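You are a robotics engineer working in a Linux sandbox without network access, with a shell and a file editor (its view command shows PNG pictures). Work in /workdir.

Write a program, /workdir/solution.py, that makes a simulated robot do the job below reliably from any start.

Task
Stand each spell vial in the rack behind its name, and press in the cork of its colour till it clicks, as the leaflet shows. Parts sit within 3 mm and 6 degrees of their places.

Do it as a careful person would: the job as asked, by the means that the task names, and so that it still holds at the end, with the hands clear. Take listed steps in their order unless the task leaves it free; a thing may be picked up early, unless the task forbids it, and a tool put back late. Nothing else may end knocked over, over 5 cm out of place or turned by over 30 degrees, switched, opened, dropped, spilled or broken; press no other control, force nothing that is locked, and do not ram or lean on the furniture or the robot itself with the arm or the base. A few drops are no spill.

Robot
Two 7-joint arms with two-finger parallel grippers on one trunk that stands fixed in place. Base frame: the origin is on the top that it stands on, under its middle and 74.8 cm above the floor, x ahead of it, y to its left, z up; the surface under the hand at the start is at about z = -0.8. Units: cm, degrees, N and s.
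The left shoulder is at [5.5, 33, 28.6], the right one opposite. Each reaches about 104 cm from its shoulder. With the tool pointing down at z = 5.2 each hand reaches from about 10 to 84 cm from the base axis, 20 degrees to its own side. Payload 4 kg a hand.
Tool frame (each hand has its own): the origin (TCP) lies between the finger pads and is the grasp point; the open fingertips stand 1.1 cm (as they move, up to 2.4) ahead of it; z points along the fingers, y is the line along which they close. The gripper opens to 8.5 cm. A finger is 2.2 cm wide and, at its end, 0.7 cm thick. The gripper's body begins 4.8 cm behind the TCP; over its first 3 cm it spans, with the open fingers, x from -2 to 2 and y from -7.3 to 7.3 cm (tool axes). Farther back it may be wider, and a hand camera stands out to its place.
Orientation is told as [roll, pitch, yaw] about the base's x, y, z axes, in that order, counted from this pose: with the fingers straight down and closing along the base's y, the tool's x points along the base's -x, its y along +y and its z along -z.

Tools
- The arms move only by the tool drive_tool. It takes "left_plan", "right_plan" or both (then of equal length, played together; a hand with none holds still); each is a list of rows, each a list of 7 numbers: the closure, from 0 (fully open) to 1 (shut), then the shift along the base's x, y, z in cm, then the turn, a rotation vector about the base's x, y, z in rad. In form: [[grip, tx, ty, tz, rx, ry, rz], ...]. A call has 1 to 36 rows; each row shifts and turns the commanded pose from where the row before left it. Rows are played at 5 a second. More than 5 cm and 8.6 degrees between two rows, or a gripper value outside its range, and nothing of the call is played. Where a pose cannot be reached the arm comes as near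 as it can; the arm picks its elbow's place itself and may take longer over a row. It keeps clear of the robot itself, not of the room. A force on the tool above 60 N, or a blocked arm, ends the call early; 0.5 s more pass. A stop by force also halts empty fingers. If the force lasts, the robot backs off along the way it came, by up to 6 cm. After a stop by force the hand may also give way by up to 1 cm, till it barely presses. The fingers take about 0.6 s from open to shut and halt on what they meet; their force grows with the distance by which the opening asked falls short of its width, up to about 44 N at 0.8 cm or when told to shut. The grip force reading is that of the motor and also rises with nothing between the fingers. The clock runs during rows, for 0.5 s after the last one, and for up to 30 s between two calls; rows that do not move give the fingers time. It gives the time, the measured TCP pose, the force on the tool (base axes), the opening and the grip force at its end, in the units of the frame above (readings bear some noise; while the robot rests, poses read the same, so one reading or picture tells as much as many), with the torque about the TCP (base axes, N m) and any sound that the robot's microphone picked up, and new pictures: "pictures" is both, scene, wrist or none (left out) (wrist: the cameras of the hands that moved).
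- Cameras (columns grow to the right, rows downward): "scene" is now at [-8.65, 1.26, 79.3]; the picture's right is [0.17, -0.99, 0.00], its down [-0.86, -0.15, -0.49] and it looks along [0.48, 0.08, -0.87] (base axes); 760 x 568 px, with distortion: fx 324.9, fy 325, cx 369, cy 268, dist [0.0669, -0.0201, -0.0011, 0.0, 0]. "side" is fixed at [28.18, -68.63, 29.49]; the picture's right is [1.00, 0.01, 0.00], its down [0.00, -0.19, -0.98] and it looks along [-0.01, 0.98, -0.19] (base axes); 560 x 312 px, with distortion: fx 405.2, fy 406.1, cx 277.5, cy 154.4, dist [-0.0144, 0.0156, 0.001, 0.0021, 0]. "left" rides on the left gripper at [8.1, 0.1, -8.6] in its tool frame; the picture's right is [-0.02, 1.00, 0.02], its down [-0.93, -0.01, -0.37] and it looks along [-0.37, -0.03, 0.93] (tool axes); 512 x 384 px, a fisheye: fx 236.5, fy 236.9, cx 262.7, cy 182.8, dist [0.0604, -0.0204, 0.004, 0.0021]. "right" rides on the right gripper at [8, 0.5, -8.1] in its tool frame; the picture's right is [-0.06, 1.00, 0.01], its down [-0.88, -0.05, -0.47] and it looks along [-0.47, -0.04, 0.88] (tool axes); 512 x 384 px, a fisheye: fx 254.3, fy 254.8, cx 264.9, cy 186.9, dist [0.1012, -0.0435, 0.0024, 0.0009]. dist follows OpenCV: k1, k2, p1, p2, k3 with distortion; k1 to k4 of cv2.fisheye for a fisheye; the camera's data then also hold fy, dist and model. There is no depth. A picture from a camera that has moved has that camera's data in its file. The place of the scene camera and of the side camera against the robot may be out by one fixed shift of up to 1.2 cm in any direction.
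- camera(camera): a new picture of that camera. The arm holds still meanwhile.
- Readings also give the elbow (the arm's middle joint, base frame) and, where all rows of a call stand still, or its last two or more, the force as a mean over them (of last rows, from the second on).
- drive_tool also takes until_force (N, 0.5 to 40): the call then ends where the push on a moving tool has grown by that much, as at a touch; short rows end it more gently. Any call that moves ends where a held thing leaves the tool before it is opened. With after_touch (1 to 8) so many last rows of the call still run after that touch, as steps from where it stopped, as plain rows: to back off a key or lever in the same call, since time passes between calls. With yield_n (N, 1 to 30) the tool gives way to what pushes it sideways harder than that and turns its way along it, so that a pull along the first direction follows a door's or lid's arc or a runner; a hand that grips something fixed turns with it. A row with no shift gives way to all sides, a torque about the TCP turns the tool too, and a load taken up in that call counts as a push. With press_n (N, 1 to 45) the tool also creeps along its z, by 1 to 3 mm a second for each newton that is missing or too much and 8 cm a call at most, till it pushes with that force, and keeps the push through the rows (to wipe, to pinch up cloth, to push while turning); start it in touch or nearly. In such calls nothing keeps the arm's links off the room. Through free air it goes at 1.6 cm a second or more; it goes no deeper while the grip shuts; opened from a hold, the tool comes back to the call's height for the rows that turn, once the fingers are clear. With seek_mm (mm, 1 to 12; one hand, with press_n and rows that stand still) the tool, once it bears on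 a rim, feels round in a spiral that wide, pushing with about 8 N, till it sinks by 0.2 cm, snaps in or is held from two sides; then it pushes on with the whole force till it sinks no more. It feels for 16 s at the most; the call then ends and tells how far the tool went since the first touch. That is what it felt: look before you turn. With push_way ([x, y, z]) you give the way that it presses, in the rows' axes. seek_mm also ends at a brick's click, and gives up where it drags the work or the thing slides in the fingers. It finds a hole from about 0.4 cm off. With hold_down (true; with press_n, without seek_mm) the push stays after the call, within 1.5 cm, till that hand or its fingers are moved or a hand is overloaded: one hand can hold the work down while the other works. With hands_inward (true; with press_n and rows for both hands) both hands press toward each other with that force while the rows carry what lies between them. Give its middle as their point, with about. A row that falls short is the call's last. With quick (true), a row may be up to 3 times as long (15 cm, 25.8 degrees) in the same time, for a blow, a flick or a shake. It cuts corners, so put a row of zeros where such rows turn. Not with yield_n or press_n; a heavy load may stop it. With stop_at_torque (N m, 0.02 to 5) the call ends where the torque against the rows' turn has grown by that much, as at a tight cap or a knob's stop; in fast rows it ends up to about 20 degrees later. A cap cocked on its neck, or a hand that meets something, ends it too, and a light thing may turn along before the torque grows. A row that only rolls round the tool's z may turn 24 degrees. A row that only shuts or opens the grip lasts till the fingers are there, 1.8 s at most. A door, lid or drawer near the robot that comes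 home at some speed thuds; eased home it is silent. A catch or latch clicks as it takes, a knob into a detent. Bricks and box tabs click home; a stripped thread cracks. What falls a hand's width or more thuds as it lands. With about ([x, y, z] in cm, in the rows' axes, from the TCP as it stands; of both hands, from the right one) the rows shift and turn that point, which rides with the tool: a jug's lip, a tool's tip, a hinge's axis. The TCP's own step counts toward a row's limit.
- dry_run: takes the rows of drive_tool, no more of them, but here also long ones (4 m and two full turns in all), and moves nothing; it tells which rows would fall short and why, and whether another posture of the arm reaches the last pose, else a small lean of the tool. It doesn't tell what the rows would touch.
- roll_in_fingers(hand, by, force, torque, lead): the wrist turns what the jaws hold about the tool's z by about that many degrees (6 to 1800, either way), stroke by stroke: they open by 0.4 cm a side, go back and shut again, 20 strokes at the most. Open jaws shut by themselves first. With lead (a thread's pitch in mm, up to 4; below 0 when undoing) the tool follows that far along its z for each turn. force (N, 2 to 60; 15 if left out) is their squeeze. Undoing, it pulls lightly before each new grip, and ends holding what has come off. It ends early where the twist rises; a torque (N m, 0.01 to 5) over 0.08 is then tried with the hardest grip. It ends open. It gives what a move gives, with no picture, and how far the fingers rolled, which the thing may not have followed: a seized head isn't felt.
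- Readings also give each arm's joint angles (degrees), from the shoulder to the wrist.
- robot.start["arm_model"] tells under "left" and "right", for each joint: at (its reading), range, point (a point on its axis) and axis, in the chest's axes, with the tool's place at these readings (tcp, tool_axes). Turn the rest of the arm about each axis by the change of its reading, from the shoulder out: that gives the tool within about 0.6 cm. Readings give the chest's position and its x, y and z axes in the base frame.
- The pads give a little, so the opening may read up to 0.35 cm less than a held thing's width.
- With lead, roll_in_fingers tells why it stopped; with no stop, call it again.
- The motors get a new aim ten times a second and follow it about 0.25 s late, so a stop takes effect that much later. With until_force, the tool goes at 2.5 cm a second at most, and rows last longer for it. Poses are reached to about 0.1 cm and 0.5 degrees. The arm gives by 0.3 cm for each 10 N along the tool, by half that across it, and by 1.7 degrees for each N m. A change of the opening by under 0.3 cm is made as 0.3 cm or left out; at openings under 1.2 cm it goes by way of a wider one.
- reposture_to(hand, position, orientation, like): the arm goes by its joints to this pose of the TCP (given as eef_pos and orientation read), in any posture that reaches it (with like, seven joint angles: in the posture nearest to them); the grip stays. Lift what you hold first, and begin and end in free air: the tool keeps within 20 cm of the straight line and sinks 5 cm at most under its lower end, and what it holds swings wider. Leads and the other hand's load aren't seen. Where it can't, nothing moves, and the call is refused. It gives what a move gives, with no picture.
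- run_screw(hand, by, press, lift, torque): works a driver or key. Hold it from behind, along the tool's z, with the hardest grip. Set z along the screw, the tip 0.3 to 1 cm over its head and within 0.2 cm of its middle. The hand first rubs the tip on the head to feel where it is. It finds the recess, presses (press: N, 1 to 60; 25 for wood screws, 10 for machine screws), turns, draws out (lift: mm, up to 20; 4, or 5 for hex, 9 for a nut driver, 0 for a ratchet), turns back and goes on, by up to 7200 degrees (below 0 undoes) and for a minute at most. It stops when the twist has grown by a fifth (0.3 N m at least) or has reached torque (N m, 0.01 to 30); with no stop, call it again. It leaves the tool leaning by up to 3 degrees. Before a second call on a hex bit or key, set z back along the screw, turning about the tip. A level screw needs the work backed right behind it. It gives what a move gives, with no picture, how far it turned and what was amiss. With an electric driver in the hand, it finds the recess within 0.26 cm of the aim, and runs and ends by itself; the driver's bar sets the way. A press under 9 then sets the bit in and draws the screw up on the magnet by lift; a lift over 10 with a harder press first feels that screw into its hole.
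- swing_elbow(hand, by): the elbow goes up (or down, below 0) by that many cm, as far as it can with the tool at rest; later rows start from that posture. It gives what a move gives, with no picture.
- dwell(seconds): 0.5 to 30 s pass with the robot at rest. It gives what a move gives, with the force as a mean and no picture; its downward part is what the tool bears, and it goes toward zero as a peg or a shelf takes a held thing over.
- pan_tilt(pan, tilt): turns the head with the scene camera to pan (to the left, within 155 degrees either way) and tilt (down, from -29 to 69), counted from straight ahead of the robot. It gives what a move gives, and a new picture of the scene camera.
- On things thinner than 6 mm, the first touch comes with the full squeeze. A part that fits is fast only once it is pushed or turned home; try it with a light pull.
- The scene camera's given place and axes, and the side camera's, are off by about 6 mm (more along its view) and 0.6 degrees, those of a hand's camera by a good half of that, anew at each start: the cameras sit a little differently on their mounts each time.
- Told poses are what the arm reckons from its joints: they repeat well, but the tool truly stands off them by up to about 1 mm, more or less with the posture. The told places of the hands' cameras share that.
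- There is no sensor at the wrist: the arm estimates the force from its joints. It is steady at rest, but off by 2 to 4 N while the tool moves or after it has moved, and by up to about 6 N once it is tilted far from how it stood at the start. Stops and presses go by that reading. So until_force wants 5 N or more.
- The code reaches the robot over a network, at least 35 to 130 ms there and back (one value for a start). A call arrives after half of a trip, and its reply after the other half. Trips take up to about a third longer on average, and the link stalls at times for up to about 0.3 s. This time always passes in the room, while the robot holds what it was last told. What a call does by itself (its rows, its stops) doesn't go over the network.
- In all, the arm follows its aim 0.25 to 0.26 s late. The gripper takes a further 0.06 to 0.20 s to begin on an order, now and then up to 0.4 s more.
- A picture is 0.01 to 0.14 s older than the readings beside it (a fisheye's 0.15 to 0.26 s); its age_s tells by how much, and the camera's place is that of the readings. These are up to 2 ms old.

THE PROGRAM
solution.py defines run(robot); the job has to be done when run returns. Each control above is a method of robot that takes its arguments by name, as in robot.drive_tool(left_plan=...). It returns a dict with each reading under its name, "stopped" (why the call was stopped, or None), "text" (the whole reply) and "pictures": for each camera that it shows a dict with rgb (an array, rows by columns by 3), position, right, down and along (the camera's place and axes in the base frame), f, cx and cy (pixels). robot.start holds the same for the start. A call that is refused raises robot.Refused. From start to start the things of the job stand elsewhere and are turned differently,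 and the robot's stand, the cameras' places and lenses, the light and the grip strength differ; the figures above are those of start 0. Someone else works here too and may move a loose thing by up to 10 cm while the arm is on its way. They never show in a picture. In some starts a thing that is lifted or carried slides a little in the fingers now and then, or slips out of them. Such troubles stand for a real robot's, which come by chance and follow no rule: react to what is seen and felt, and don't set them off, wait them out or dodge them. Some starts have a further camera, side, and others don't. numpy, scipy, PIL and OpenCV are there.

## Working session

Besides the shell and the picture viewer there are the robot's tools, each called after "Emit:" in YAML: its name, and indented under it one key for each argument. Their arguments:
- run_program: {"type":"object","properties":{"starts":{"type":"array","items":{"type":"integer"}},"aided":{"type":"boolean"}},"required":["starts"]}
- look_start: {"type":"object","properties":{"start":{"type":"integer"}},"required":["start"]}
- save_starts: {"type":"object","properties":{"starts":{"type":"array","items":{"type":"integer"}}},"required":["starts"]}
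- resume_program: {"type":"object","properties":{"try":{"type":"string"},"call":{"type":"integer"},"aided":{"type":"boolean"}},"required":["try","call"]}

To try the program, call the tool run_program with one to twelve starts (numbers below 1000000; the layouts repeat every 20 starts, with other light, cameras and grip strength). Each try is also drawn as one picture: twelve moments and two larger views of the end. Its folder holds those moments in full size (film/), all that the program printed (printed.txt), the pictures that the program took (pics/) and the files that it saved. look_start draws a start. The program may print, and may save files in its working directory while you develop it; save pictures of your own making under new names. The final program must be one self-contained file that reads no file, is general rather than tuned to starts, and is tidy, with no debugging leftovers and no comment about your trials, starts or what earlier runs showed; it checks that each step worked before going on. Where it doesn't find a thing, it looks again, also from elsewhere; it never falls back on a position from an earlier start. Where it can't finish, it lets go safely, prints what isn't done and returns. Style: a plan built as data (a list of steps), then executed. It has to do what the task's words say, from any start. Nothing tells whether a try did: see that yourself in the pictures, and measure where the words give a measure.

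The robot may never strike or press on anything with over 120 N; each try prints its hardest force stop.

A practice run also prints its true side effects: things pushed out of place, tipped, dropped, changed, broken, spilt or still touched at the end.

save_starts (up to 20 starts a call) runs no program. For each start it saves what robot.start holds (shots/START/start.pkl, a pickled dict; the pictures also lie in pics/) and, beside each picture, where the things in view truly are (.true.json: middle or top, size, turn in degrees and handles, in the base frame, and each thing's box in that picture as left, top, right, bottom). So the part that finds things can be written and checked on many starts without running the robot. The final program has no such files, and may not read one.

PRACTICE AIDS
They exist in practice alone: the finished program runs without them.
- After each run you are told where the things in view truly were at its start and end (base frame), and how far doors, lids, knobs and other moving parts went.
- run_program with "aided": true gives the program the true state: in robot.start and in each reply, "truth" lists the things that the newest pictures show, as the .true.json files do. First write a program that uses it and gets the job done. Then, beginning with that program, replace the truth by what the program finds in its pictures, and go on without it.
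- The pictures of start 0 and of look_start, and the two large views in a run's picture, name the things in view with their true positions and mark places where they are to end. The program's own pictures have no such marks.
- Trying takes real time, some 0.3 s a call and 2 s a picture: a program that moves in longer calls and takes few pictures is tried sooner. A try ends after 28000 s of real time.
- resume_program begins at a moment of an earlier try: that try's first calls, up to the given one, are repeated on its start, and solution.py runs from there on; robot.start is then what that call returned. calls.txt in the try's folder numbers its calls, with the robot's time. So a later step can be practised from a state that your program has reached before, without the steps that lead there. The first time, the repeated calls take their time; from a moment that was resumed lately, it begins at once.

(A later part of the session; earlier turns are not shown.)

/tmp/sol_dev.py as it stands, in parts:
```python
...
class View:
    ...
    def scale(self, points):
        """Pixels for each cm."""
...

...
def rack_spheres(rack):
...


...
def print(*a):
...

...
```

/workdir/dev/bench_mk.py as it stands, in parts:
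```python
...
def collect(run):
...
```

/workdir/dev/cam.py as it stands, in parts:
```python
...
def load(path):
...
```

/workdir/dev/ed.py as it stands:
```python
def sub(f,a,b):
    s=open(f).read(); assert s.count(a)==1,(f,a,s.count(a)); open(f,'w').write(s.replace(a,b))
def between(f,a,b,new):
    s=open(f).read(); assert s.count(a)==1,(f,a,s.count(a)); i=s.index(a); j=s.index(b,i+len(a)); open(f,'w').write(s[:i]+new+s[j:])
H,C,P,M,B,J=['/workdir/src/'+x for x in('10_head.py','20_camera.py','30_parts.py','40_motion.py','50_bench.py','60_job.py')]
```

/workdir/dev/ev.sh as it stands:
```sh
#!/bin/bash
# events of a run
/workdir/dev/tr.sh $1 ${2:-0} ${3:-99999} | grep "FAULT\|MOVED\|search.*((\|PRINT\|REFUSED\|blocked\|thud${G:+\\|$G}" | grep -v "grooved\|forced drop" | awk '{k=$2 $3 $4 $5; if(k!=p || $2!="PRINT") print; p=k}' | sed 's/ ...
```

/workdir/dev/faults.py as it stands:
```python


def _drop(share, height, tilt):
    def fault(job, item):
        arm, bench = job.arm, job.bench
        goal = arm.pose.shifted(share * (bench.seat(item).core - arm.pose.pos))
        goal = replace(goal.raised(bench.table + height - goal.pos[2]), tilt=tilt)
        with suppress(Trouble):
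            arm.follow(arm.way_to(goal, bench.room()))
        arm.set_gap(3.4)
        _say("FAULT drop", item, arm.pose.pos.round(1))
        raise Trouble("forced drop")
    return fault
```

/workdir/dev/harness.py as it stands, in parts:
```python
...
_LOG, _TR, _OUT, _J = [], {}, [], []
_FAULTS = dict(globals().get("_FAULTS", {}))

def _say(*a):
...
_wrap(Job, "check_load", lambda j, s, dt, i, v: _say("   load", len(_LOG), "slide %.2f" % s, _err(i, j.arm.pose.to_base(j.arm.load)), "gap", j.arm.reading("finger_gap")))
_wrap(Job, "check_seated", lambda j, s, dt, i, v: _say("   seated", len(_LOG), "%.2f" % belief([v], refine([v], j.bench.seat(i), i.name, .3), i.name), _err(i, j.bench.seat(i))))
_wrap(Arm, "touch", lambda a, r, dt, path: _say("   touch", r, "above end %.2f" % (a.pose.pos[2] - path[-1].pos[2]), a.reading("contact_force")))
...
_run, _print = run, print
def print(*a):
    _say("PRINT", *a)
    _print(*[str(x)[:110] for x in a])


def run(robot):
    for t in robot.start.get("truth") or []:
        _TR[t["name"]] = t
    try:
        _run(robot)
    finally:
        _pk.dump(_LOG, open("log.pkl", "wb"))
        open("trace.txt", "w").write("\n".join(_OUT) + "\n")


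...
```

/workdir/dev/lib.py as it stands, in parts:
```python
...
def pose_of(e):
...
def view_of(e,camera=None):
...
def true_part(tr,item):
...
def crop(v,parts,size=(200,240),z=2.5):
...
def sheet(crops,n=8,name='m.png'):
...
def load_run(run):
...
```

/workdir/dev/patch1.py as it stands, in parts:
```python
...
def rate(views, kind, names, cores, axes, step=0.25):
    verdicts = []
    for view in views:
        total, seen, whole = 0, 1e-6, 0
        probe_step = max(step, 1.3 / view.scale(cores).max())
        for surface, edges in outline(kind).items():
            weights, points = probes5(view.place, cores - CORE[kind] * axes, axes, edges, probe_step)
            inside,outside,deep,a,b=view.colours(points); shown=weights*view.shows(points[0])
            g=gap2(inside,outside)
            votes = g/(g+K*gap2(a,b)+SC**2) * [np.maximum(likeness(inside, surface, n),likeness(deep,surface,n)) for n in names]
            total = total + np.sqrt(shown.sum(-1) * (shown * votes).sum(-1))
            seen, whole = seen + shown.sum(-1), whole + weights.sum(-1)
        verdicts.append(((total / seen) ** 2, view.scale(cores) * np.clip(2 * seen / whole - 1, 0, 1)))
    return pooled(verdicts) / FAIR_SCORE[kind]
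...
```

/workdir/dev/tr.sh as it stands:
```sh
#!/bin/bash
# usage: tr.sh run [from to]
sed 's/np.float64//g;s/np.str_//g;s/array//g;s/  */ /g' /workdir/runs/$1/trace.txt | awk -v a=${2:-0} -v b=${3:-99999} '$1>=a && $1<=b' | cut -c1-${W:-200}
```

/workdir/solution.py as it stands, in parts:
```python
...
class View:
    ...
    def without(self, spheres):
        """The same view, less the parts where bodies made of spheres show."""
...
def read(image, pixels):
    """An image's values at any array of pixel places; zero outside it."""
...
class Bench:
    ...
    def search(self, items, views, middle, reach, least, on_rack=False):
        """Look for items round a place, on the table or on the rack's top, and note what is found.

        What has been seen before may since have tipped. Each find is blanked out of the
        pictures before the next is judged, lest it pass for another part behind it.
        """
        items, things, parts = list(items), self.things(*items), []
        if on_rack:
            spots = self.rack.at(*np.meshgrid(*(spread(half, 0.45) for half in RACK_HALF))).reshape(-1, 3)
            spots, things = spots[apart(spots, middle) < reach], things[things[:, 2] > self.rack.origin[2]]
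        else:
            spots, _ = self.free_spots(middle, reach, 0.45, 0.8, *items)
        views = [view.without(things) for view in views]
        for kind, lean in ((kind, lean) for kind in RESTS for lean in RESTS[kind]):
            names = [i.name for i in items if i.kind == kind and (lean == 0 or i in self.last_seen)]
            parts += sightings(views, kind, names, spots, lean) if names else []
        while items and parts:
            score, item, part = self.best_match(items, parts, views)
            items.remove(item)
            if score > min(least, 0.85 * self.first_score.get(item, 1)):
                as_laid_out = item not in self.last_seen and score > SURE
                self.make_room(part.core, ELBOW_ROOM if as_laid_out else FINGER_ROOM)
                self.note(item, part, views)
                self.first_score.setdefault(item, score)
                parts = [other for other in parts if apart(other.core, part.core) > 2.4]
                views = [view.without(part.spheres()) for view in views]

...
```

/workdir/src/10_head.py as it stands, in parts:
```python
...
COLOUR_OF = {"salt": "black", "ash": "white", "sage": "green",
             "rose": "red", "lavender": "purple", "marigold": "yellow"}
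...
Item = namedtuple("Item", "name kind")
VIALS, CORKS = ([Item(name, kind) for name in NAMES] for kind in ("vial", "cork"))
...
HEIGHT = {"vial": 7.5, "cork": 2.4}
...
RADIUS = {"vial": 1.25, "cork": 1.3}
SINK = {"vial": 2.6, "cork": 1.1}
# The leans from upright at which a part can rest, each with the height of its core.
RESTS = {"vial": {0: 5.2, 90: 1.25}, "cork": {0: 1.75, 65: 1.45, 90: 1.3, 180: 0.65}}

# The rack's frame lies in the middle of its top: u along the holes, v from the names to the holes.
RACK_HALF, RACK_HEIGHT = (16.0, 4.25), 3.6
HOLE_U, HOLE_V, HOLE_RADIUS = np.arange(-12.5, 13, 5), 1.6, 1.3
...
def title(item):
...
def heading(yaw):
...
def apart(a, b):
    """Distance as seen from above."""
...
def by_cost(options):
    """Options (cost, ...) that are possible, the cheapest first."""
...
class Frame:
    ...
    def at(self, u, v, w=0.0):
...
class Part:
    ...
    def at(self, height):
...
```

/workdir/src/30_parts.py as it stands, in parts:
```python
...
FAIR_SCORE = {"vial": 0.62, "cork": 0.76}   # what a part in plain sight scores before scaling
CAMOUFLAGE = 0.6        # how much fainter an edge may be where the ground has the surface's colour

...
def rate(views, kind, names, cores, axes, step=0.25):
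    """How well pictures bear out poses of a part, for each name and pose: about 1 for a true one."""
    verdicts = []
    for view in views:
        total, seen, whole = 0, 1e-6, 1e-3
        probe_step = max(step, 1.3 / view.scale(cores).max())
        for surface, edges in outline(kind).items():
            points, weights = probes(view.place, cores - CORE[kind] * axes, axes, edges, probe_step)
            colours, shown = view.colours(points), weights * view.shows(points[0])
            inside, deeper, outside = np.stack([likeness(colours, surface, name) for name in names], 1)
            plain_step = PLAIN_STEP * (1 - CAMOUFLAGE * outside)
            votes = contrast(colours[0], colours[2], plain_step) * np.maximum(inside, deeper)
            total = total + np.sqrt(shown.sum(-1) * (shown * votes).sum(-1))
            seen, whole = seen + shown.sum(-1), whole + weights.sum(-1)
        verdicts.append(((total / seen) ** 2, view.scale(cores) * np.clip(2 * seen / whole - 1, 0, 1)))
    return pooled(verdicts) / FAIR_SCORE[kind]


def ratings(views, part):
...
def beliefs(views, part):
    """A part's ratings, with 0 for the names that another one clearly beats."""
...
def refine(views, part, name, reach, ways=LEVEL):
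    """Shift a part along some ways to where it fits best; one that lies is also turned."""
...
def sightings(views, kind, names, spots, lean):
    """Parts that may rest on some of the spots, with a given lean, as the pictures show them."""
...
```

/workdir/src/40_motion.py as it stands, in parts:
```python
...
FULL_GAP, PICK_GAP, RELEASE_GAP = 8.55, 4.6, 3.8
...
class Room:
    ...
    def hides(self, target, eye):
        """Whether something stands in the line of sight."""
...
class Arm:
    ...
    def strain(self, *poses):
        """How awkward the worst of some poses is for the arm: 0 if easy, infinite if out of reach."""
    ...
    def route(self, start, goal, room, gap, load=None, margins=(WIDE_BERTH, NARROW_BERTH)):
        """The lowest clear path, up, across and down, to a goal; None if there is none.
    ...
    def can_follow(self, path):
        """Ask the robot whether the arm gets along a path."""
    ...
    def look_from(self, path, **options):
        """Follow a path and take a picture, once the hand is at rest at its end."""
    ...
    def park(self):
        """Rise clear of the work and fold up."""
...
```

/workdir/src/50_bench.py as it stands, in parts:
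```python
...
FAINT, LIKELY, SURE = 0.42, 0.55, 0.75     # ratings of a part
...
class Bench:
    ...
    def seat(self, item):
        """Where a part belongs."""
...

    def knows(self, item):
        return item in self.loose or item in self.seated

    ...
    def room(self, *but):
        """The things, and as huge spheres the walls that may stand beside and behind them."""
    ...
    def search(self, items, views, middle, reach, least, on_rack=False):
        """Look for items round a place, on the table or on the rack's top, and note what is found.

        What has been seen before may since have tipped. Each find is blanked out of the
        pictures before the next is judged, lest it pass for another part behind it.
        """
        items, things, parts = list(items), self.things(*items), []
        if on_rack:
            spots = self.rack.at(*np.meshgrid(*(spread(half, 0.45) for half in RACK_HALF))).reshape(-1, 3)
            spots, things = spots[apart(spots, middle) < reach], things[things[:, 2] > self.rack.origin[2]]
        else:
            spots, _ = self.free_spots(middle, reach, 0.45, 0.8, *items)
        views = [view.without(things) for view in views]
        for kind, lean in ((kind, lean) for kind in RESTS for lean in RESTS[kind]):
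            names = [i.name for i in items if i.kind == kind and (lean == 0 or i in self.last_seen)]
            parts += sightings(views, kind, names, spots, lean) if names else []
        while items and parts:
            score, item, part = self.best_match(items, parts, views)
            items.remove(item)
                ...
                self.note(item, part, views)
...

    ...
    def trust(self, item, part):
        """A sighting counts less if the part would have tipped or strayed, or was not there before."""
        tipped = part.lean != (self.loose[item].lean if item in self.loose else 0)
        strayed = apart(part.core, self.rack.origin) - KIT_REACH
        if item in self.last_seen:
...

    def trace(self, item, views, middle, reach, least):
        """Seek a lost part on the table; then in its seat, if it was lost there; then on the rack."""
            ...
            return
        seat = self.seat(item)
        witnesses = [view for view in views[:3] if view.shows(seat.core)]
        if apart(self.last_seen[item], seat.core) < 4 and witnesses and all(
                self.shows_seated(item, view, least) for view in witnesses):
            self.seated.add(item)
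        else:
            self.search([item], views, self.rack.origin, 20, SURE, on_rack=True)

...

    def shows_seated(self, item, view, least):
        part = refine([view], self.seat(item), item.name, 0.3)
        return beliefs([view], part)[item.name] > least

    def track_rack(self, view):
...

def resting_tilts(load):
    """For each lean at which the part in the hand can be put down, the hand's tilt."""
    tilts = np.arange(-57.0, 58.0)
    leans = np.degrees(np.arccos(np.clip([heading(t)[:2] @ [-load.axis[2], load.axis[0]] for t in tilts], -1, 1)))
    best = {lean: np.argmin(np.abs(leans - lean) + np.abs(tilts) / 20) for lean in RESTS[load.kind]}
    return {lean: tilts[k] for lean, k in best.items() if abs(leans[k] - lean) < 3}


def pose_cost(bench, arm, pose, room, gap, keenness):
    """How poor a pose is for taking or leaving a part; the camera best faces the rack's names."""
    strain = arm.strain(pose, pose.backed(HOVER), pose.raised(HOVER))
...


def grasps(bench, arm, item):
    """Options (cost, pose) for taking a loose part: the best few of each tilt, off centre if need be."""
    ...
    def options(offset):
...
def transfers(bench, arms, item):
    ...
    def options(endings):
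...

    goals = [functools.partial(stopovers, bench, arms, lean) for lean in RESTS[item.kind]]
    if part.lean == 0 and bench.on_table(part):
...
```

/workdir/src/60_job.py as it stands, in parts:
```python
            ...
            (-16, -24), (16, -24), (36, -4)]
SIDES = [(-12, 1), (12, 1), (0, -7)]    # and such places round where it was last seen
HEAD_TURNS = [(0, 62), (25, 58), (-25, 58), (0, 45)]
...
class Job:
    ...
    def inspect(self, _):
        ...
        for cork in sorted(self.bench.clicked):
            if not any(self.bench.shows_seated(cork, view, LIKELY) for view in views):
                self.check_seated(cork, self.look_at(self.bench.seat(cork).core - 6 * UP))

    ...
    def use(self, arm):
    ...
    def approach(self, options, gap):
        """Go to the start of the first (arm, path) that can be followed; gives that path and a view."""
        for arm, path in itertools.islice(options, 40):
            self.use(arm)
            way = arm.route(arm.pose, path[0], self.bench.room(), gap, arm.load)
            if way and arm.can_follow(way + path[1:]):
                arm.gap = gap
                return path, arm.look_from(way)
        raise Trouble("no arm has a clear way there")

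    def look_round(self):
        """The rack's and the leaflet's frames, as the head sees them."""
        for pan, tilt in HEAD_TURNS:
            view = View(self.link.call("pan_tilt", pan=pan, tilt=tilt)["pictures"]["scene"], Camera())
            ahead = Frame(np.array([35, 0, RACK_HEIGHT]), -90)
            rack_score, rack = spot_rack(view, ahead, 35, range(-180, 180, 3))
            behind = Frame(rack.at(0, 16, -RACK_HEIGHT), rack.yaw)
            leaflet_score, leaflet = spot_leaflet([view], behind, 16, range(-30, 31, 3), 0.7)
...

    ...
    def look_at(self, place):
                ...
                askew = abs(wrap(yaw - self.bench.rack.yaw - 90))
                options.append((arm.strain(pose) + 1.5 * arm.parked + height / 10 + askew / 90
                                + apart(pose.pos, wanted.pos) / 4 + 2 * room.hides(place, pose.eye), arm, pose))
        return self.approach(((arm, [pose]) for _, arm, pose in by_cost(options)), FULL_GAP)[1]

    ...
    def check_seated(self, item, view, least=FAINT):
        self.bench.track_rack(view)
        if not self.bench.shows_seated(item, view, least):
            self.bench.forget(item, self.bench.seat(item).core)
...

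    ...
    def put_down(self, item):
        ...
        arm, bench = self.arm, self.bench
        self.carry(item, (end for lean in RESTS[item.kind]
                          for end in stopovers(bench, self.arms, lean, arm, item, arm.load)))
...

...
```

View /workdir/pics/m.png

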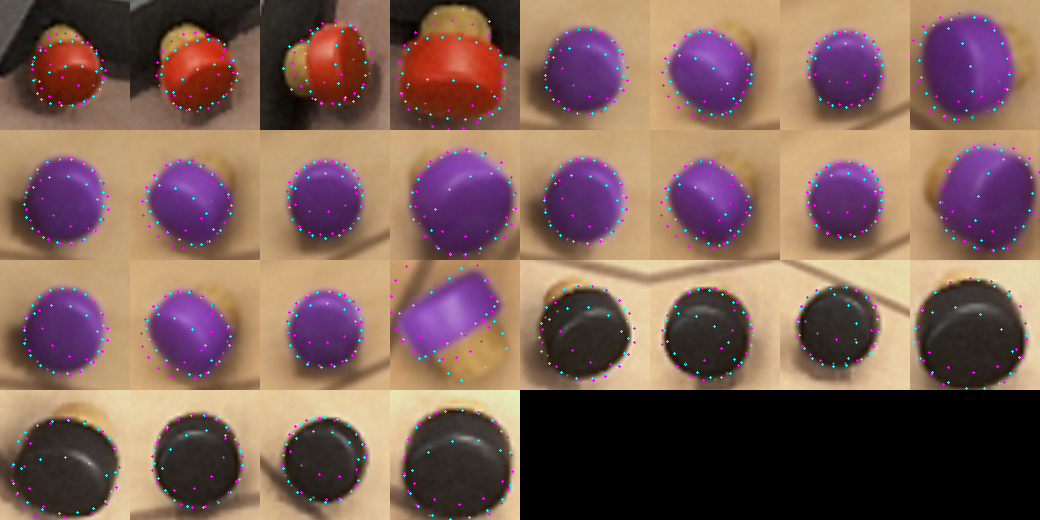

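```bash
cd /workdir/dev && python - <<'EOF'
from ed import *
sub(B,'''        tipped = part.lean != (self.loose[item].lean if item in self.loose else 0)
''','''        tipped = item in self.loose and part.lean != self.loose[item].lean
''')
between(B,'''        seat = self.seat(item)
        witnesses''','''            self.seated.add(item)
        else:''','''        if apart(self.last_seen[item], self.seat(item).core) < 4 and self.shows_seated(item, views, least):
''')
sub(B,'''    def shows_seated(self, item, view, least):
        part = refine([view], self.seat(item), item.name, 0.3)
        return beliefs([view], part)[item.name] > least
''','''    def shows_seated(self, item, views, least):
        part = refine(views, self.seat(item), item.name, 0.3)
        return beliefs(views, part)[item.name] > least
''')
sub(J,"self.bench.shows_seated(cork, view, LIKELY)","self.bench.shows_seated(cork, [view], LIKELY)")
sub(J,"self.bench.shows_seated(item, view, least)","self.bench.shows_seated(item, [view], least)")
sub(J,"SIDES = [(-12, 1), (12, 1), (0, -7)]    #","SIDES = [(-12, 0), (12, 0), (0, 11)]    #")
EOF
cat > s1.py <<'EOF'
# pooled seat check from find views: scores for parts that are, and are not, in their seats
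from bench_mk import *
Y,N=defaultdict(list),defaultdict(list)
for run in sorted(glob.glob('../runs/016*')):
    b,tr,V,H=collect(run); E,cams=load_run(run); tr={}
    for k,e in enumerate(E[:-3]):
        tr.update(e['truth'])
        if all('find' in x['tag'][0] for x in E[k:k+3]) and 'find' not in E[k-1]['tag'][0]:
            V=[view_of(x,cams[x['cam']]) for x in E[k:k+3]]; mid=np.mean([pose_of(x).pos for x in E[k:k+3]],0)+5*heading(b.rack.yaw+90)
            for it in VIALS+CORKS:
                s=b.seat(it)
                if apart(s.core,mid)<9 and not (it.kind=='vial' and tr[COLOUR_OF[it.name]+' cork']['centre'][2]>b.table+7):
                    sc=beliefs(V,refine(V,s,it.name,.3))[it.name]; (Y if np.linalg.norm(true_part(tr,it).core-s.core)<.6 else N)[it.kind].append(int(100*sc))
for k in Y: print(k,'seated',sorted(Y[k]),'\n   empty',sorted(N[k]))
EOF
python s1.py; W=150 ./tr.sh 015_start67 430 480 | grep -v "fold\|swing\|dry_run"; python d9.py '015_start67:ash:cork:range(50,54)'
```

```text
vial seated [26, 89, 94, 99, 101, 107, 114, 115, 120, 124] 
   empty [0, 0, 0, 0, 0, 0]
cork seated [70, 80, 83, 88, 95, 102] 
   empty [0, 0, 0, 0, 0, 0, 0, 0, 0, 0, 0, 0, 33, 41, 41, 43]
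 430.3 MOVED white cork [21.4, 24.3, 0.5] -> [15.0, 26.7, 0.5] tilt 0 yaw -137.0 fit.f.pick
 430.3 PRINT fit: the white cork is not where it was
 477.3 search ash cork 4.6s (([15. , 26.7, 1.1]), 0, 0, (1.11), 'err [-0.02 0.05 0.02] tilt 0')
015_start67:ash:cork:range(50,54) [15.  26.8  1. ] 0 0 1.13 [98, 108, 108, 112]
   53 1.13 cap top w13 c0.88 l0.93 [201 197 189]/[117 100  74] | cap w11 c0.94 l0.94 [154 142 127]/[84 64 35]
   52 1.09 cap top w14 c0.87 l0.89 [205 203 197]/[131 114  85] | cap w11 c0.94 l0.98 [178 168 153]/[102  81  46]
   50 0.99 cap top w14 c0.89 l0.77 [200 202 201]/[131 114  81] | cap w11 c0.93 l0.94 [164 154 142]/[96 77 45]
```

```bash
cd /workdir && grep -l -i "left the\|leaves the\|slipped\|left the tool" runs/*/printed.txt runs/*/trace.txt; grep -h -i -B3 -A4 "left the" runs/011_start28/trace.txt | sed 's/np.float64//g;s/array//g;s/  */ /g' | cut -c1-200 | head -12; for r in runs/01[1256]*; do awk -v r=${r#runs/} '$2=="load" && $5>0.25 {printf "%s:%s ", r, $5}' $r/trace.txt; done
```

```text
runs/011_start28/printed.txt
runs/011_start28/trace.txt
 201.5 confirm 22 sage vial 0.74 err [0.11 0.07 0.11] tilt 0
 207.1 confirm 23 sage vial 0.86 err [0.07 0.08 0.11] tilt 0
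 209.8 picked sage vial right [24.2 29. 9.7] 16 0 gap 2.39 q [ 73. 57. -2. 54. 2. 69. 122.]
 210.8 drive_tool fit.insert.carry.approach ['stopped in row 1 (right hand): the held thing left the tool; the commanded pose is now the measured one']
 210.8 PRINT fit: the right arm was stopped in row 1 (right hand): the held thing left the tool; the commanded pose is now the measured one
 233.4 search sage vial 1.0s None
 236.4 search sage vial 1.5s None
 240.8 search sage vial 2.0s None
 246.8 search sage vial 2.3s None
--
 576.3 confirm 68 sage cork 0.98 err [0.14 0.04 0.06] tilt 0
 581.4 confirm 69 sage cork 0.81 err [0.12 0.04 0.06] tilt 0
011_start23:1.75 011_start23:1.67 011_start28:1.93 011_start28:1.92 012_start48:1.76 012_start48:1.81 012_start48:1.16 012_start48:1.15 015_start60:0.27 015_start64:2.03 015_start67:2.72 015_start67:2.13 015_start71:2.71 015_start71:2.60 015_start72:2.59 015_start72:2.63 016_start82:0.85 016_start84:1.77 016_start84:1.77 016_start91:2.07 016_start97:2.06 016_start97:1.02 016_start97:1.00 
```

```bash
cd /workdir && cat src/[1-6]*.py > solution.py && awk 'length>110 {print FILENAME":"FNR": "$0}' src/*.py; python -m pyflakes solution.py 2>&1 | head; python - <<'EOF'
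import ast,re
s=open('/workdir/solution.py').read(); t=ast.parse(s); names=set()
for n in ast.walk(t):
    if isinstance(n,(ast.FunctionDef,ast.ClassDef)): names.add(n.name)
    if isinstance(n,ast.Name) and isinstance(n.ctx,ast.Store): names.add(n.id)
    if isinstance(n,ast.Attribute) and isinstance(n.ctx,ast.Store): names.add(n.attr)
    if isinstance(n,ast.alias): names.add(n.asname or n.name)
print([x for x in names if len(re.findall(r'\b'+x+r'\b',s))<2])
EOF
sed -n 1,14p src/40_motion.py
```

```text
src/50_bench.py:222:     leans = np.degrees(np.arccos(np.clip([heading(t)[:2] @ [-load.axis[2], load.axis[0]] for t in tilts], -1, 1)))
src/50_bench.py:283:         return cost + min(pose_cost(bench, a, grasp, room, PICK_GAP, 0) for a in arms for grasp in retakes), pose
src/50_bench.py:295:     takes = by_cost((cost + 0.8 * arm.parked, arm, pose) for arm in arms for cost, pose in grasps(bench, arm, item))
src/60_job.py:158:                                 + apart(pose.pos, wanted.pos) / 4 + 2 * room.hides(place, pose.eye), arm, pose))
python3.13: No module named pyflakes
['run']
# ---------------------------------------------------------------- the arms

FULL_GAP, PICK_GAP, RELEASE_GAP = 8.55, 4.6, 3.8
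TOUCH_FORCE = 7

# Bends of shoulder, elbow and wrist.
READY_BENDS = (15.0, 85.0, 80.0)    # tool down, higher than the leaflet
TUCKED_BENDS = (0.0, 85.0, 108.0)   # drawn in toward the shoulder
PARKED_BENDS = (0.0, 12.0, 110.0)   # above all that the other arm sweeps
PARKED_INWARD = 40.0

# Shares of the way and of the turn: the hand turns all along, midway, first or last.
TURN_TIMINGS = [[(0, 0), *corners, (1, 1)] for corners in ([], [(0.5, 0), (0.5, 1)], [(0, 1)], [(1, 0)])]
BULGES = (0, 4, -4, 9, -9)
```

```bash
cd /workdir/dev && python - <<'EOF'
from ed import *
between(H,'# The leans from upright at which a part can rest','\n# The rack\'s frame','''# The leans from upright at which a part can rest, each with the height of its core.
RESTS = {"vial": {0: 5.2, 35: 5.0, 53: 4.1, 90: 1.25, 130: 2.45},
         "cork": {0: 1.75, 65: 1.45, 90: 1.3, 180: 0.65}}
UNPROPPED = {"vial": (0, 90), "cork": (0, 65, 90, 180)}     # those that need nothing to lean on
''')
between(B,'def resting_tilts(load):','def pose_cost','''def resting_tilts(load):
    """For each lean at which the part in the hand can be put down, the hand's tilt."""
    tilts = np.arange(-57.0, 58.0)
    rises = np.sin(np.radians(tilts)) * load.axis[0] - np.cos(np.radians(tilts)) * load.axis[2]
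    leans = np.degrees(np.arccos(np.clip(rises, -1, 1)))
    best = {lean: np.argmin(np.abs(leans - lean) + np.abs(tilts) / 20) for lean in UNPROPPED[load.kind]}
    return {lean: tilts[k] for lean, k in best.items() if abs(leans[k] - lean) < 3}


''')
sub(B,'''        return cost + min(pose_cost(bench, a, grasp, room, PICK_GAP, 0) for a in arms for grasp in retakes), pose
''','''        cost += min(pose_cost(bench, taker, grasp, room, PICK_GAP, 0) for taker in arms for grasp in retakes)
        return cost, pose
''')
sub(B,'''    takes = by_cost((cost + 0.8 * arm.parked, arm, pose) for arm in arms for cost, pose in grasps(bench, arm, item))
''','''    takes = by_cost((cost + 0.8 * arm.parked, arm, pose)
                    for arm in arms for cost, pose in grasps(bench, arm, item))
''')
sub(B,"arms, lean) for lean in RESTS[item.kind]]","arms, lean) for lean in UNPROPPED[item.kind]]")
sub(J,"(end for lean in RESTS[item.kind]","(end for lean in UNPROPPED[item.kind]")
sub(B,'''            parts += sightings(views, kind, names, spots, lean) if names else []
''','''            if names and len(spots):
                parts += sightings(views, kind, names, spots, lean)
''')
between(J,'''                options.append((arm.strain(pose) + 1.5''','''        return self.approach(((arm, [pose]) for _, arm, pose in by_cost''','''                cost = arm.strain(pose) + 1.5 * arm.parked + height / 10 + askew / 90
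                cost += apart(pose.pos, wanted.pos) / 4 + 2 * room.hides(place, pose.eye)
                options.append((cost, arm, pose))
''')
between(J,'''        """Go to the start of the first (arm, path)''','''    def look_round''','''        """Go to the start of the first (arm, path) that can be followed; gives that path and a view.

        If there is none, an empty arm folds up, so that the next try begins from a fresh posture.
        """
        fresh = self.arm.parked
        for arm, path in itertools.islice(options, 40):
            self.use(arm)
            way = arm.route(arm.pose, path[0], self.bench.room(), gap, arm.load)
            if way and arm.can_follow(way + path[1:]):
                arm.gap = gap
                return path, arm.look_from(way)
        if self.arm.load is None:
            self.arm.park()
        raise (DeadEnd if fresh else Trouble)("no arm has a clear way there")

''')
EOF
cat > s2.py <<'EOF'
# replay the search for a lost part on the recorded find views
from bench_mk import *
crops=[]
for a in sys.argv[1:]:
    run,name,kind,t0=a.split(':'); it=Item(name,kind); b,tr,V,H=collect('../runs/'+run); E,cams=load_run('../runs/'+run); tr={}
    k=next(k for k,e in enumerate(E) if e['time']>float(t0)); [tr.update(e['truth']) for e in E[:k+3]]
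    for o in VIALS+CORKS:
        p=true_part(tr,o)
        if o==it: continue
        if np.linalg.norm(p.core-b.seat(o).core)<.6: b.seated.add(o)
        else: b.loose[o]=p
    t=tr[title(it)[4:]]; b.last_seen[it]=np.array(t['centre']); b.first_score[it]=.9; W=[]
    for e in E[k:k+12]:
        W.append(view_of(e,cams[e['cam']]))
        if len(W)>=3: t1=time.process_time(); b.trace(it,W,b.last_seen[it],22,SURE)
        if b.knows(it): break
    else: b.trace(it,W,b.rack.at(0,-10),45,LIKELY)
    p=b.loose.get(it); print(a,len(W),'%.0fs'%(time.process_time()-t1),'true tilt',t['tilt'],p and (p.lean,(p.at(HEIGHT[kind]/2)-t['centre']).round(1),round(ratings(W,p)[name],2)))
    if p: crops+=[crop(v,[p],(160,160),1.6) for v in W[:3]]
sheet(crops,6)
EOF
python s2.py 016_start84:sage:vial:233 016_start82:marigold:vial:343 016_start91:sage:vial:245 016_start82:sage:vial:198; cat b3.py | cut -c1-200 | head -30
```

```text
016_start84:sage:vial:233 3 12s true tilt 134 (130, array([-0. , -0.3, -0.1]), np.float64(1.01))
016_start82:marigold:vial:343 3 6s true tilt 56 (53, array([-0.4,  0. ,  0.2]), np.float64(0.98))
016_start91:sage:vial:245 3 6s true tilt 90 (130, array([-13.4, -19.4,   2.2]), np.float64(0.95))
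016_start82:sage:vial:198 3 6s true tilt 90 (130, array([-2.1, -0.6,  2.2]), np.float64(1.05))
# does refresh disturb a correct state?
from bench_mk import *
n=0
for run in sum((sorted(glob.glob('../runs/'+a)) for a in sys.argv[1:]),[]):
    b,tr,V,H=collect(run); b.search(VIALS+CORKS,V,b.rack.at(0,-10),42,LIKELY); print(run[-8:],'missing',[i for i in VIALS+CORKS if i not in b.loose])
    for t,it,T,e,c in H:
        if t=='done': b.loose.pop(it,None); b.seated.add(it)
        if t!='hover': continue
        v=view_of(e,c); T.core[2]=b.table+CORE[it.kind]; b.loose[it]=T; b.last_seen[it]=T.core; was=dict(b.loose); t0=time.time(); b.refresh(it,v); n+=1
        for o,p in b.loose.items():
            if p.lean or apart(p.core,was[o].core)>.4: print('  CHANGED',e['n'],it,o,was[o].core.round(1),p.core.round(1),p.lean,ratings([v],p)[o.name],ratings([v],was[o])[o.name]); b.loose[o]=was[o]
print(n,time.time()-t0)
```

View /workdir/pics/m.png

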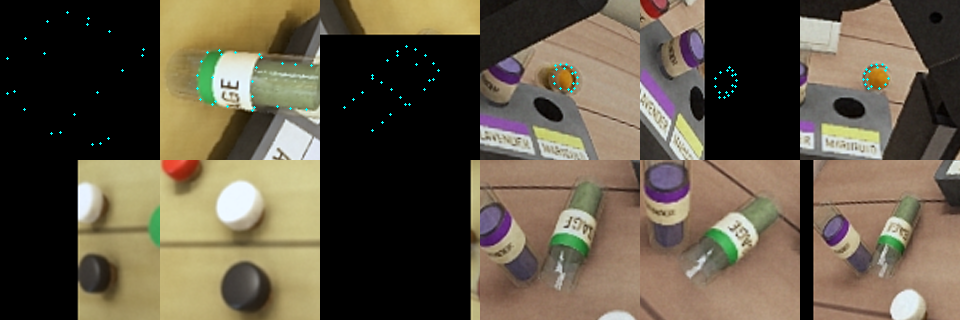

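```bash
cd /workdir/dev && python - <<'EOF'
from ed import *
sub(P,"total, seen, whole = 0, 1e-6, 1e-3","total, seen, whole = 0, 1e-6, 0")
sub(P,'''        verdicts.append(((total / seen) ** 2, view.scale(cores) * np.clip(2 * seen / whole - 1, 0, 1)))
''','''        share = seen / np.maximum(whole, FEWEST_EDGES)
        verdicts.append(((total / seen) ** 2, view.scale(cores) * np.clip(2 * share - 1, 0, 1)))
''')
sub(P,'''CAMOUFLAGE = 0.6 ''','''FEWEST_EDGES = 17       # a picture that shows fewer of a part's edges has less say
CAMOUFLAGE = 0.6 ''')
sub(B,'''        tipped = item in self.loose and''','''        if part.lean not in UNPROPPED[part.kind] and not self.touches_rack(part):
            return 0.0
        tipped = item in self.loose and''')
sub(B,'''    def knows(self, item):
''','''    def touches_rack(self, part):
        axis = part.at(np.linspace(0, HEIGHT[part.kind], 9))
        return KDTree(rack_spheres(self.rack)[:, :3]).query(axis)[0].min() < RADIUS[part.kind] + 1.3

    def knows(self, item):
''')
EOF
(python s2.py 016_start84:sage:vial:233 016_start82:marigold:vial:343 016_start91:sage:vial:245 016_start82:sage:vial:198 013_start33:salt:vial:134 013_start33:ash:vial:196 013_start33:rose:vial:300 013_start33:rose:vial:612 016_start97:marigold:vial:800 011_start28:sage:vial:211 > /tmp/a.txt 2>&1 & python b3.py '015_start7*' > /tmp/b.txt 2>&1 & wait); sed 's/np.float64//;s/array//' /tmp/a.txt /tmp/b.txt | cut -c1-200
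```

```text
016_start84:sage:vial:233 3 12s true tilt 134 (130, ([-0. , -0.3, -0.1]), (1.01))
016_start82:marigold:vial:343 3 6s true tilt 56 (53, ([-0.4,  0. ,  0.2]), (0.98))
016_start91:sage:vial:245 9 33s true tilt 90 (35, ([ -0.6, -18.5,   6.2]), (0.76))
016_start82:sage:vial:198 3 6s true tilt 90 (90, ([0.2, 0.1, 0. ]), (0.98))
013_start33:salt:vial:134 3 6s true tilt 0 (0, ([ 0.1,  0. , -0. ]), (0.97))
013_start33:ash:vial:196 3 10s true tilt 0 (35, ([-0.1,  1.3,  0. ]), (0.84))
013_start33:rose:vial:300 12 59s true tilt 90 (90, ([ 0. , -0.1, -0.1]), (0.71))
013_start33:rose:vial:612 3 6s true tilt 0 (0, ([-0., -0., -0.]), (1.0))
016_start97:marigold:vial:800 3 6s true tilt 0 (0, ([-0. , -0. ,  0.1]), (1.21))
011_start28:sage:vial:211 3 5s true tilt 0 (0, ([0. , 0.1, 0.1]), (0.82))
_start70 missing []
_start71 missing []
_start72 missing []
_start74 missing []
_start77 missing []
_start78 missing []
_start79 missing []
86 0.9960741996765137
```

```bash
cd /workdir/dev && python - <<'EOF'
from ed import *
sub(B,'''        for kind, lean in ((kind, lean) for kind in RESTS for lean in RESTS[kind]):
''','''        for kind, lean in ((kind, lean) for kind in leans for lean in leans[kind]):
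''')
sub(B,'''        views = [view.without(things) for view in views]
''','''        views, leans = [view.without(things) for view in views], UNPROPPED if on_rack else RESTS
''')
s=open('harness.py').read()
s=s.replace('lambda j, s, dt, i, v: _say("   seated"','lambda j, s, dt, i, v, *a: _say("   seated"')
s=s.replace('''    if ex:
''','''    if control == "swing_elbow":
        ex = [e for e in ex if "out of reach" not in e]
    _ELB.append(max((np.array(r[a.hand + "_elbow"]) - a.shoulder) @ heading(75 * a.side) for a in _J[0].arms[1:]) if "left_elbow" in r else -99)
    if ex:
''').replace('_FAULTS = dict(','_ELB = []\n_FAULTS = dict(').replace('''        _pk.dump(_LOG''','''        _say("ELBOW most outward %.1f" % max(_ELB))
        _pk.dump(_LOG''')
s=s.replace('''    _print(*[str(x)[:110] for x in a])''','''    if "All" in str(a) or "Not done" in str(a):
        _print(*[str(x)[:110] for x in a])''')
open('harness.py','w').write(s)
s=open('ev.sh').read().replace('blocked\\|thud','blocked\\|leant\\|ELBOW'); open('ev.sh','w').write(s)
EOF
cd .. && cat > /tmp/f.py <<'EOF'
_FAULTS={("sage","vial"): _drop(.35,14,20),("marigold","vial"): _drop(.3,13,-20),("ash","cork"): _drop(.1,9,0),("rose","cork"): _drop(.5,13,10),("lavender","cork"): _drop(.5,14,0)}
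EOF
cat src/[1-6]*.py dev/faults.py /tmp/f.py dev/harness.py > solution.py && python -c "import solution"
```

```text
(no output)
```

Emit:
run_program:
  starts: [82,84,97,105,112]
  aided: true

```text
start 82: the program ran to its end; ended at 1545 s after 745 calls; force stops 0; side effects: none; picture: runs/019_start82/film.png
truly, at the start (base frame, cm): salt vial middle [9.3, 20.2, 3.0], turned -99.0 degrees; ash vial middle [41.2, -22.0, 3.0], turned -67.0 degrees; sage vial middle [29.8, 30.6, 3.0], turned -135.0 degrees; rose vial middle [18.5, -25.9, 3.0], turned -56.0 degrees; lavender vial middle [20.1, 24.6, 3.0], turned 100.0 degrees; marigold vial middle [41.6, -16.2, 3.0], turned -75.0 degrees; black cork middle [14.2, -2.6, 0.5], turned 15.0 degrees; white cork middle [15.6, 16.4, 0.5], turned -81.0 degrees; green cork middle [27.7, -23.2, 0.5], turned -114.0 degrees; red cork middle [21.2, 0.5, 0.5], turned -101.0 degrees; purple cork middle [40.1, 5.2, 0.5], turned -84.0 degrees; yellow cork middle [37.9, -2.9, 0.5], turned -54.0 degrees; leaflet middle [54.0, 10.0, 12.5], turned -91.0 degrees; vial rack middle [30.0, 1.9, 1.1], turned -92.0 degrees; votive candle middle [41.7, -51.8, 1.0], turned -136.0 degrees; candle cup middle [25.0, -48.5, 0.5], turned -103.0 degrees
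truly, at the end (base frame, cm): salt vial middle [32.0, 14.4, 4.0], turned -155.0 degrees; ash vial middle [31.9, 9.4, 4.0], turned -71.0 degrees; sage vial middle [31.7, 4.4, 4.0], turned -140.0 degrees; rose vial middle [31.5, -0.6, 4.0], turned 115.0 degrees; lavender vial middle [31.3, -5.6, 4.0], turned 16.0 degrees; marigold vial middle [31.2, -10.6, 4.0], turned -36.0 degrees; black cork middle [32.0, 14.4, 7.9], turned 31.0 degrees; white cork middle [31.9, 9.4, 7.9], turned -34.0 degrees; green cork middle [31.7, 4.4, 7.9], turned -78.0 degrees; red cork middle [31.5, -0.6, 7.9], turned -15.0 degrees; purple cork middle [31.3, -5.6, 7.9], turned 151.0 degrees; yellow cork middle [31.2, -10.6, 7.9], turned 6.0 degrees
All vials stand corked in the rack.

start 84: the program ran to its end; ended at 2295 s after 886 calls; force stops 0; side effects: none; picture: runs/019_start84/film.png
truly, at the start (base frame, cm): salt vial middle [6.4, 22.3, 3.5], turned -53.0 degrees; ash vial middle [27.9, -22.8, 3.5], turned -79.0 degrees; sage vial middle [14.0, 31.5, 3.5], turned 15.0 degrees; rose vial middle [18.7, -16.3, 3.5], turned -116.0 degrees; lavender vial middle [28.0, 26.7, 3.5], turned -134.0 degrees; marigold vial middle [37.9, -15.8, 3.5], turned -104.0 degrees; black cork middle [15.9, 7.8, 1.0], turned -93.0 degrees; white cork middle [20.4, 25.9, 1.0], turned -162.0 degrees; green cork middle [11.4, -4.3, 1.0], turned -58.0 degrees; red cork middle [13.5, 16.9, 1.0], turned -115.0 degrees; purple cork middle [36.7, 4.2, 1.0], turned -54.0 degrees; yellow cork middle [35.8, -4.0, 1.0], turned -51.0 degrees; leaflet middle [53.1, 4.9, 13.0], turned -90.0 degrees; vial rack middle [26.9, 6.2, 1.6], turned -92.0 degrees
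truly, at the end (base frame, cm): salt vial middle [29.0, 18.7, 4.5], turned -102.0 degrees; ash vial middle [28.8, 13.7, 4.5], turned -18.0 degrees; sage vial middle [11.3, 30.0, 1.0], turned 133.0 degrees; rose vial middle [28.3, 3.7, 4.5], turned -115.0 degrees; lavender vial middle [28.2, -1.3, 4.5], turned 157.0 degrees; marigold vial middle [28.0, -6.3, 4.5], turned -162.0 degrees; black cork middle [29.0, 18.7, 8.4], turned -144.0 degrees; white cork middle [28.8, 13.7, 8.4], turned 41.0 degrees; green cork middle [11.4, -4.3, 1.0], turned -58.0 degrees; red cork middle [28.3, 3.7, 8.4], turned -167.0 degrees; purple cork middle [28.2, -1.3, 8.4], turned -75.0 degrees; yellow cork middle [28.0, -6.3, 8.4], turned -18.0 degrees
Not done: the sage vial is not in its place; the green cork is not in its place; the green cork has not clicke

start 97: the program ran to its end; ended at 1359 s after 683 calls; force stops 0; side effects: none; picture: runs/019_start97/film.png
truly, at the start (base frame, cm): salt vial middle [19.2, 27.4, 2.8], turned -97.0 degrees; ash vial middle [38.8, -26.2, 2.8], turned -110.0 degrees; sage vial middle [28.7, 24.9, 2.8], turned 128.0 degrees; rose vial middle [25.6, -23.7, 2.8], turned -52.0 degrees; lavender vial middle [48.6, 25.5, 2.8], turned -88.0 degrees; marigold vial middle [34.5, -16.7, 2.8], turned -150.0 degrees; black cork middle [20.6, -1.7, 0.3], turned -111.0 degrees; white cork middle [19.3, 8.7, 0.3], turned -106.0 degrees; green cork middle [24.9, -4.3, 0.3], turned -43.0 degrees; red cork middle [28.0, 16.5, 0.3], turned 125.0 degrees; purple cork middle [45.8, 15.2, 0.3], turned -102.0 degrees; yellow cork middle [46.2, 3.0, 0.3], turned -114.0 degrees; leaflet middle [60.0, -2.1, 12.3], turned -99.0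 degrees; vial rack middle [36.2, 4.1, 0.9], turned -94.0 degrees; votive candle middle [41.0, -45.6, 0.8], turned -70.0 degrees
truly, at the end (base frame, cm): salt vial middle [38.7, 16.4, 3.8], turned 151.0 degrees; ash vial middle [38.3, 11.5, 3.8], turned -145.0 degrees; sage vial middle [38.0, 6.5, 3.8], turned -123.0 degrees; rose vial middle [37.6, 1.5, 3.8], turned 9.0 degrees; lavender vial middle [37.3, -3.5, 3.8], turned -55.0 degrees; marigold vial middle [36.9, -8.5, 3.8], turned -175.0 degrees; black cork middle [38.7, 16.4, 7.7], turned -76.0 degrees; white cork middle [38.3, 11.5, 7.7], turned 154.0 degrees; green cork middle [38.0, 6.5, 7.7], turned -91.0 degrees; red cork middle [37.6, 1.5, 7.7], turned 132.0 degrees; purple cork middle [37.3, -3.5, 7.7], turned -119.0 degrees; yellow cork middle [36.9, -8.5, 7.7], turned -174.0 degrees
All vials stand corked in the rack.

start 105: the program ran to its end; ended at 1703 s after 804 calls; force stops 0; side effects: none; picture: runs/019_start105/film.png
truly, at the start (base frame, cm): salt vial middle [30.8, 23.7, 3.6], turned 72.0 degrees; ash vial middle [17.6, -22.8, 3.6], turned 47.0 degrees; sage vial middle [33.2, 14.6, 3.6], turned 152.0 degrees; rose vial middle [1.3, -12.8, 3.6], turned -108.0 degrees; lavender vial middle [46.7, 14.6, 3.6], turned -141.0 degrees; marigold vial middle [13.0, -20.2, 3.6], turned 86.0 degrees; black cork middle [11.7, 1.5, 1.0], turned -113.0 degrees; white cork middle [23.8, 15.8, 1.0], turned -106.0 degrees; green cork middle [10.1, -6.4, 1.0], turned -126.0 degrees; red cork middle [20.2, 12.7, 1.0], turned -138.0 degrees; purple cork middle [33.9, -9.8, 1.0], turned -156.0 degrees; yellow cork middle [29.2, -13.4, 1.0], turned -141.0 degrees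; leaflet middle [47.5, -15.1, 13.1], turned -122.0 degrees; vial rack middle [26.8, -4.9, 1.6], turned -136.0 degrees
truly, at the end (base frame, cm): salt vial middle [37.0, 2.7, 4.6], turned 71.0 degrees; ash vial middle [33.4, -0.8, 4.6], turned 108.0 degrees; sage vial middle [29.8, -4.3, 4.6], turned -122.0 degrees; rose vial middle [26.1, -7.7, 4.6], turned -68.0 degrees; lavender vial middle [22.5, -11.1, 4.6], turned -72.0 degrees; marigold vial middle [18.9, -14.7, 4.6], turned -107.0 degrees; black cork middle [37.0, 2.7, 8.4], turned 178.0 degrees; white cork middle [33.4, -0.8, 8.4], turned -179.0 degrees; green cork middle [29.8, -4.3, 8.4], turned -92.0 degrees; red cork middle [26.1, -7.7, 8.4], turned 2.0 degrees; purple cork middle [22.5, -11.1, 8.4], turned -124.0 degrees; yellow cork middle [18.9, -14.7, 8.4], turned -90.0 degrees
All vials stand corked in the rack.

start 112: the program ran to its end; ended at 2720 s after 1051 calls; force stops 0; side effects: none; picture: runs/019_start112/film.png
truly, at the start (base frame, cm): salt vial middle [9.3, 13.9, 3.4], turned 155.0 degrees; ash vial middle [28.3, -16.0, 3.4], turned -91.0 degrees; sage vial middle [24.5, 41.0, 3.4], turned 166.0 degrees; rose vial middle [34.9, -11.6, 3.4], turned -80.0 degrees; lavender vial middle [16.1, 31.9, 3.4], turned -88.0 degrees; marigold vial middle [44.0, -15.4, 3.4], turned -108.0 degrees; black cork middle [16.5, 7.6, 0.9], turned -59.0 degrees; white cork middle [11.7, 25.3, 0.9], turned -87.0 degrees; green cork middle [9.7, 2.4, 0.9], turned -51.0 degrees; red cork middle [10.9, 8.5, 0.9], turned -68.0 degrees; purple cork middle [36.2, 10.4, 0.9], turned -113.0 degrees; yellow cork middle [42.6, 2.5, 0.9], turned -81.0 degrees; leaflet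 middle [54.2, 10.2, 12.9], turned -76.0 degrees; vial rack middle [28.3, 8.9, 1.5], turned -77.0 degrees; votive candle middle [49.4, -38.8, 1.4], turned -25.0 degrees; candle cup middle [37.9, -39.9, 0.9], turned -88.0 degrees
truly, at the end (base frame, cm): salt vial middle [27.0, 21.4, 4.4], turned 151.0 degrees; ash vial middle [28.2, 16.5, 4.4], turned -120.0 degrees; sage vial middle [18.7, 31.1, 0.9], turned 131.0 degrees; rose vial middle [30.5, 6.8, 4.4], turned -84.0 degrees; lavender vial middle [31.6, 1.9, 4.4], turned -159.0 degrees; marigold vial middle [45.8, -27.2, 0.9], turned -96.0 degrees; black cork middle [27.0, 21.4, 8.3], turned -97.0 degrees; white cork middle [28.2, 16.5, 8.3], turned -88.0 degrees; green cork middle [9.7, 2.4, 0.9], turned -51.0 degrees; red cork middle [30.5, 6.8, 8.3], turned -169.0 degrees; purple cork middle [31.6, 1.9, 8.3], turned 176.0 degrees; yellow cork middle [42.6, 2.5, 0.9], turned -81.0 degrees
Not done: the sage vial is not in its place; the marigold vial is not in its place; the green cork is not in i
```

```bash
cd /workdir && ls && cat dev/ev.sh && ls -d */ && wc -l src/*.py
```

```text
dev
old
pics
runs
shots
solution.py
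src
start0
#!/bin/bash
# events of a run
/workdir/dev/tr.sh $1 ${2:-0} ${3:-99999} | grep "FAULT\|MOVED\|search.*((\|PRINT\|REFUSED\|blocked\|leant\|ELBOW${G:+\\|$G}" | grep -v "grooved\|forced drop" | awk '{k=$2 $3 $4 $5; if(k!=p || $2!="PRINT") print; p=k}' | sed 's/fit\.//;s/Item(name=//;s/, kind=/ /;s/find.look_at.approach//;s/ yaw [-0-9.]*//;s/[()\x27]//g' | cut -c1-${C:-130}
dev/
old/
pics/
runs/
shots/
src/
start0/
  192 src/10_head.py
  229 src/20_camera.py
  172 src/30_parts.py
  339 src/40_motion.py
  328 src/50_bench.py
  355 src/60_job.py
 1615 total
```

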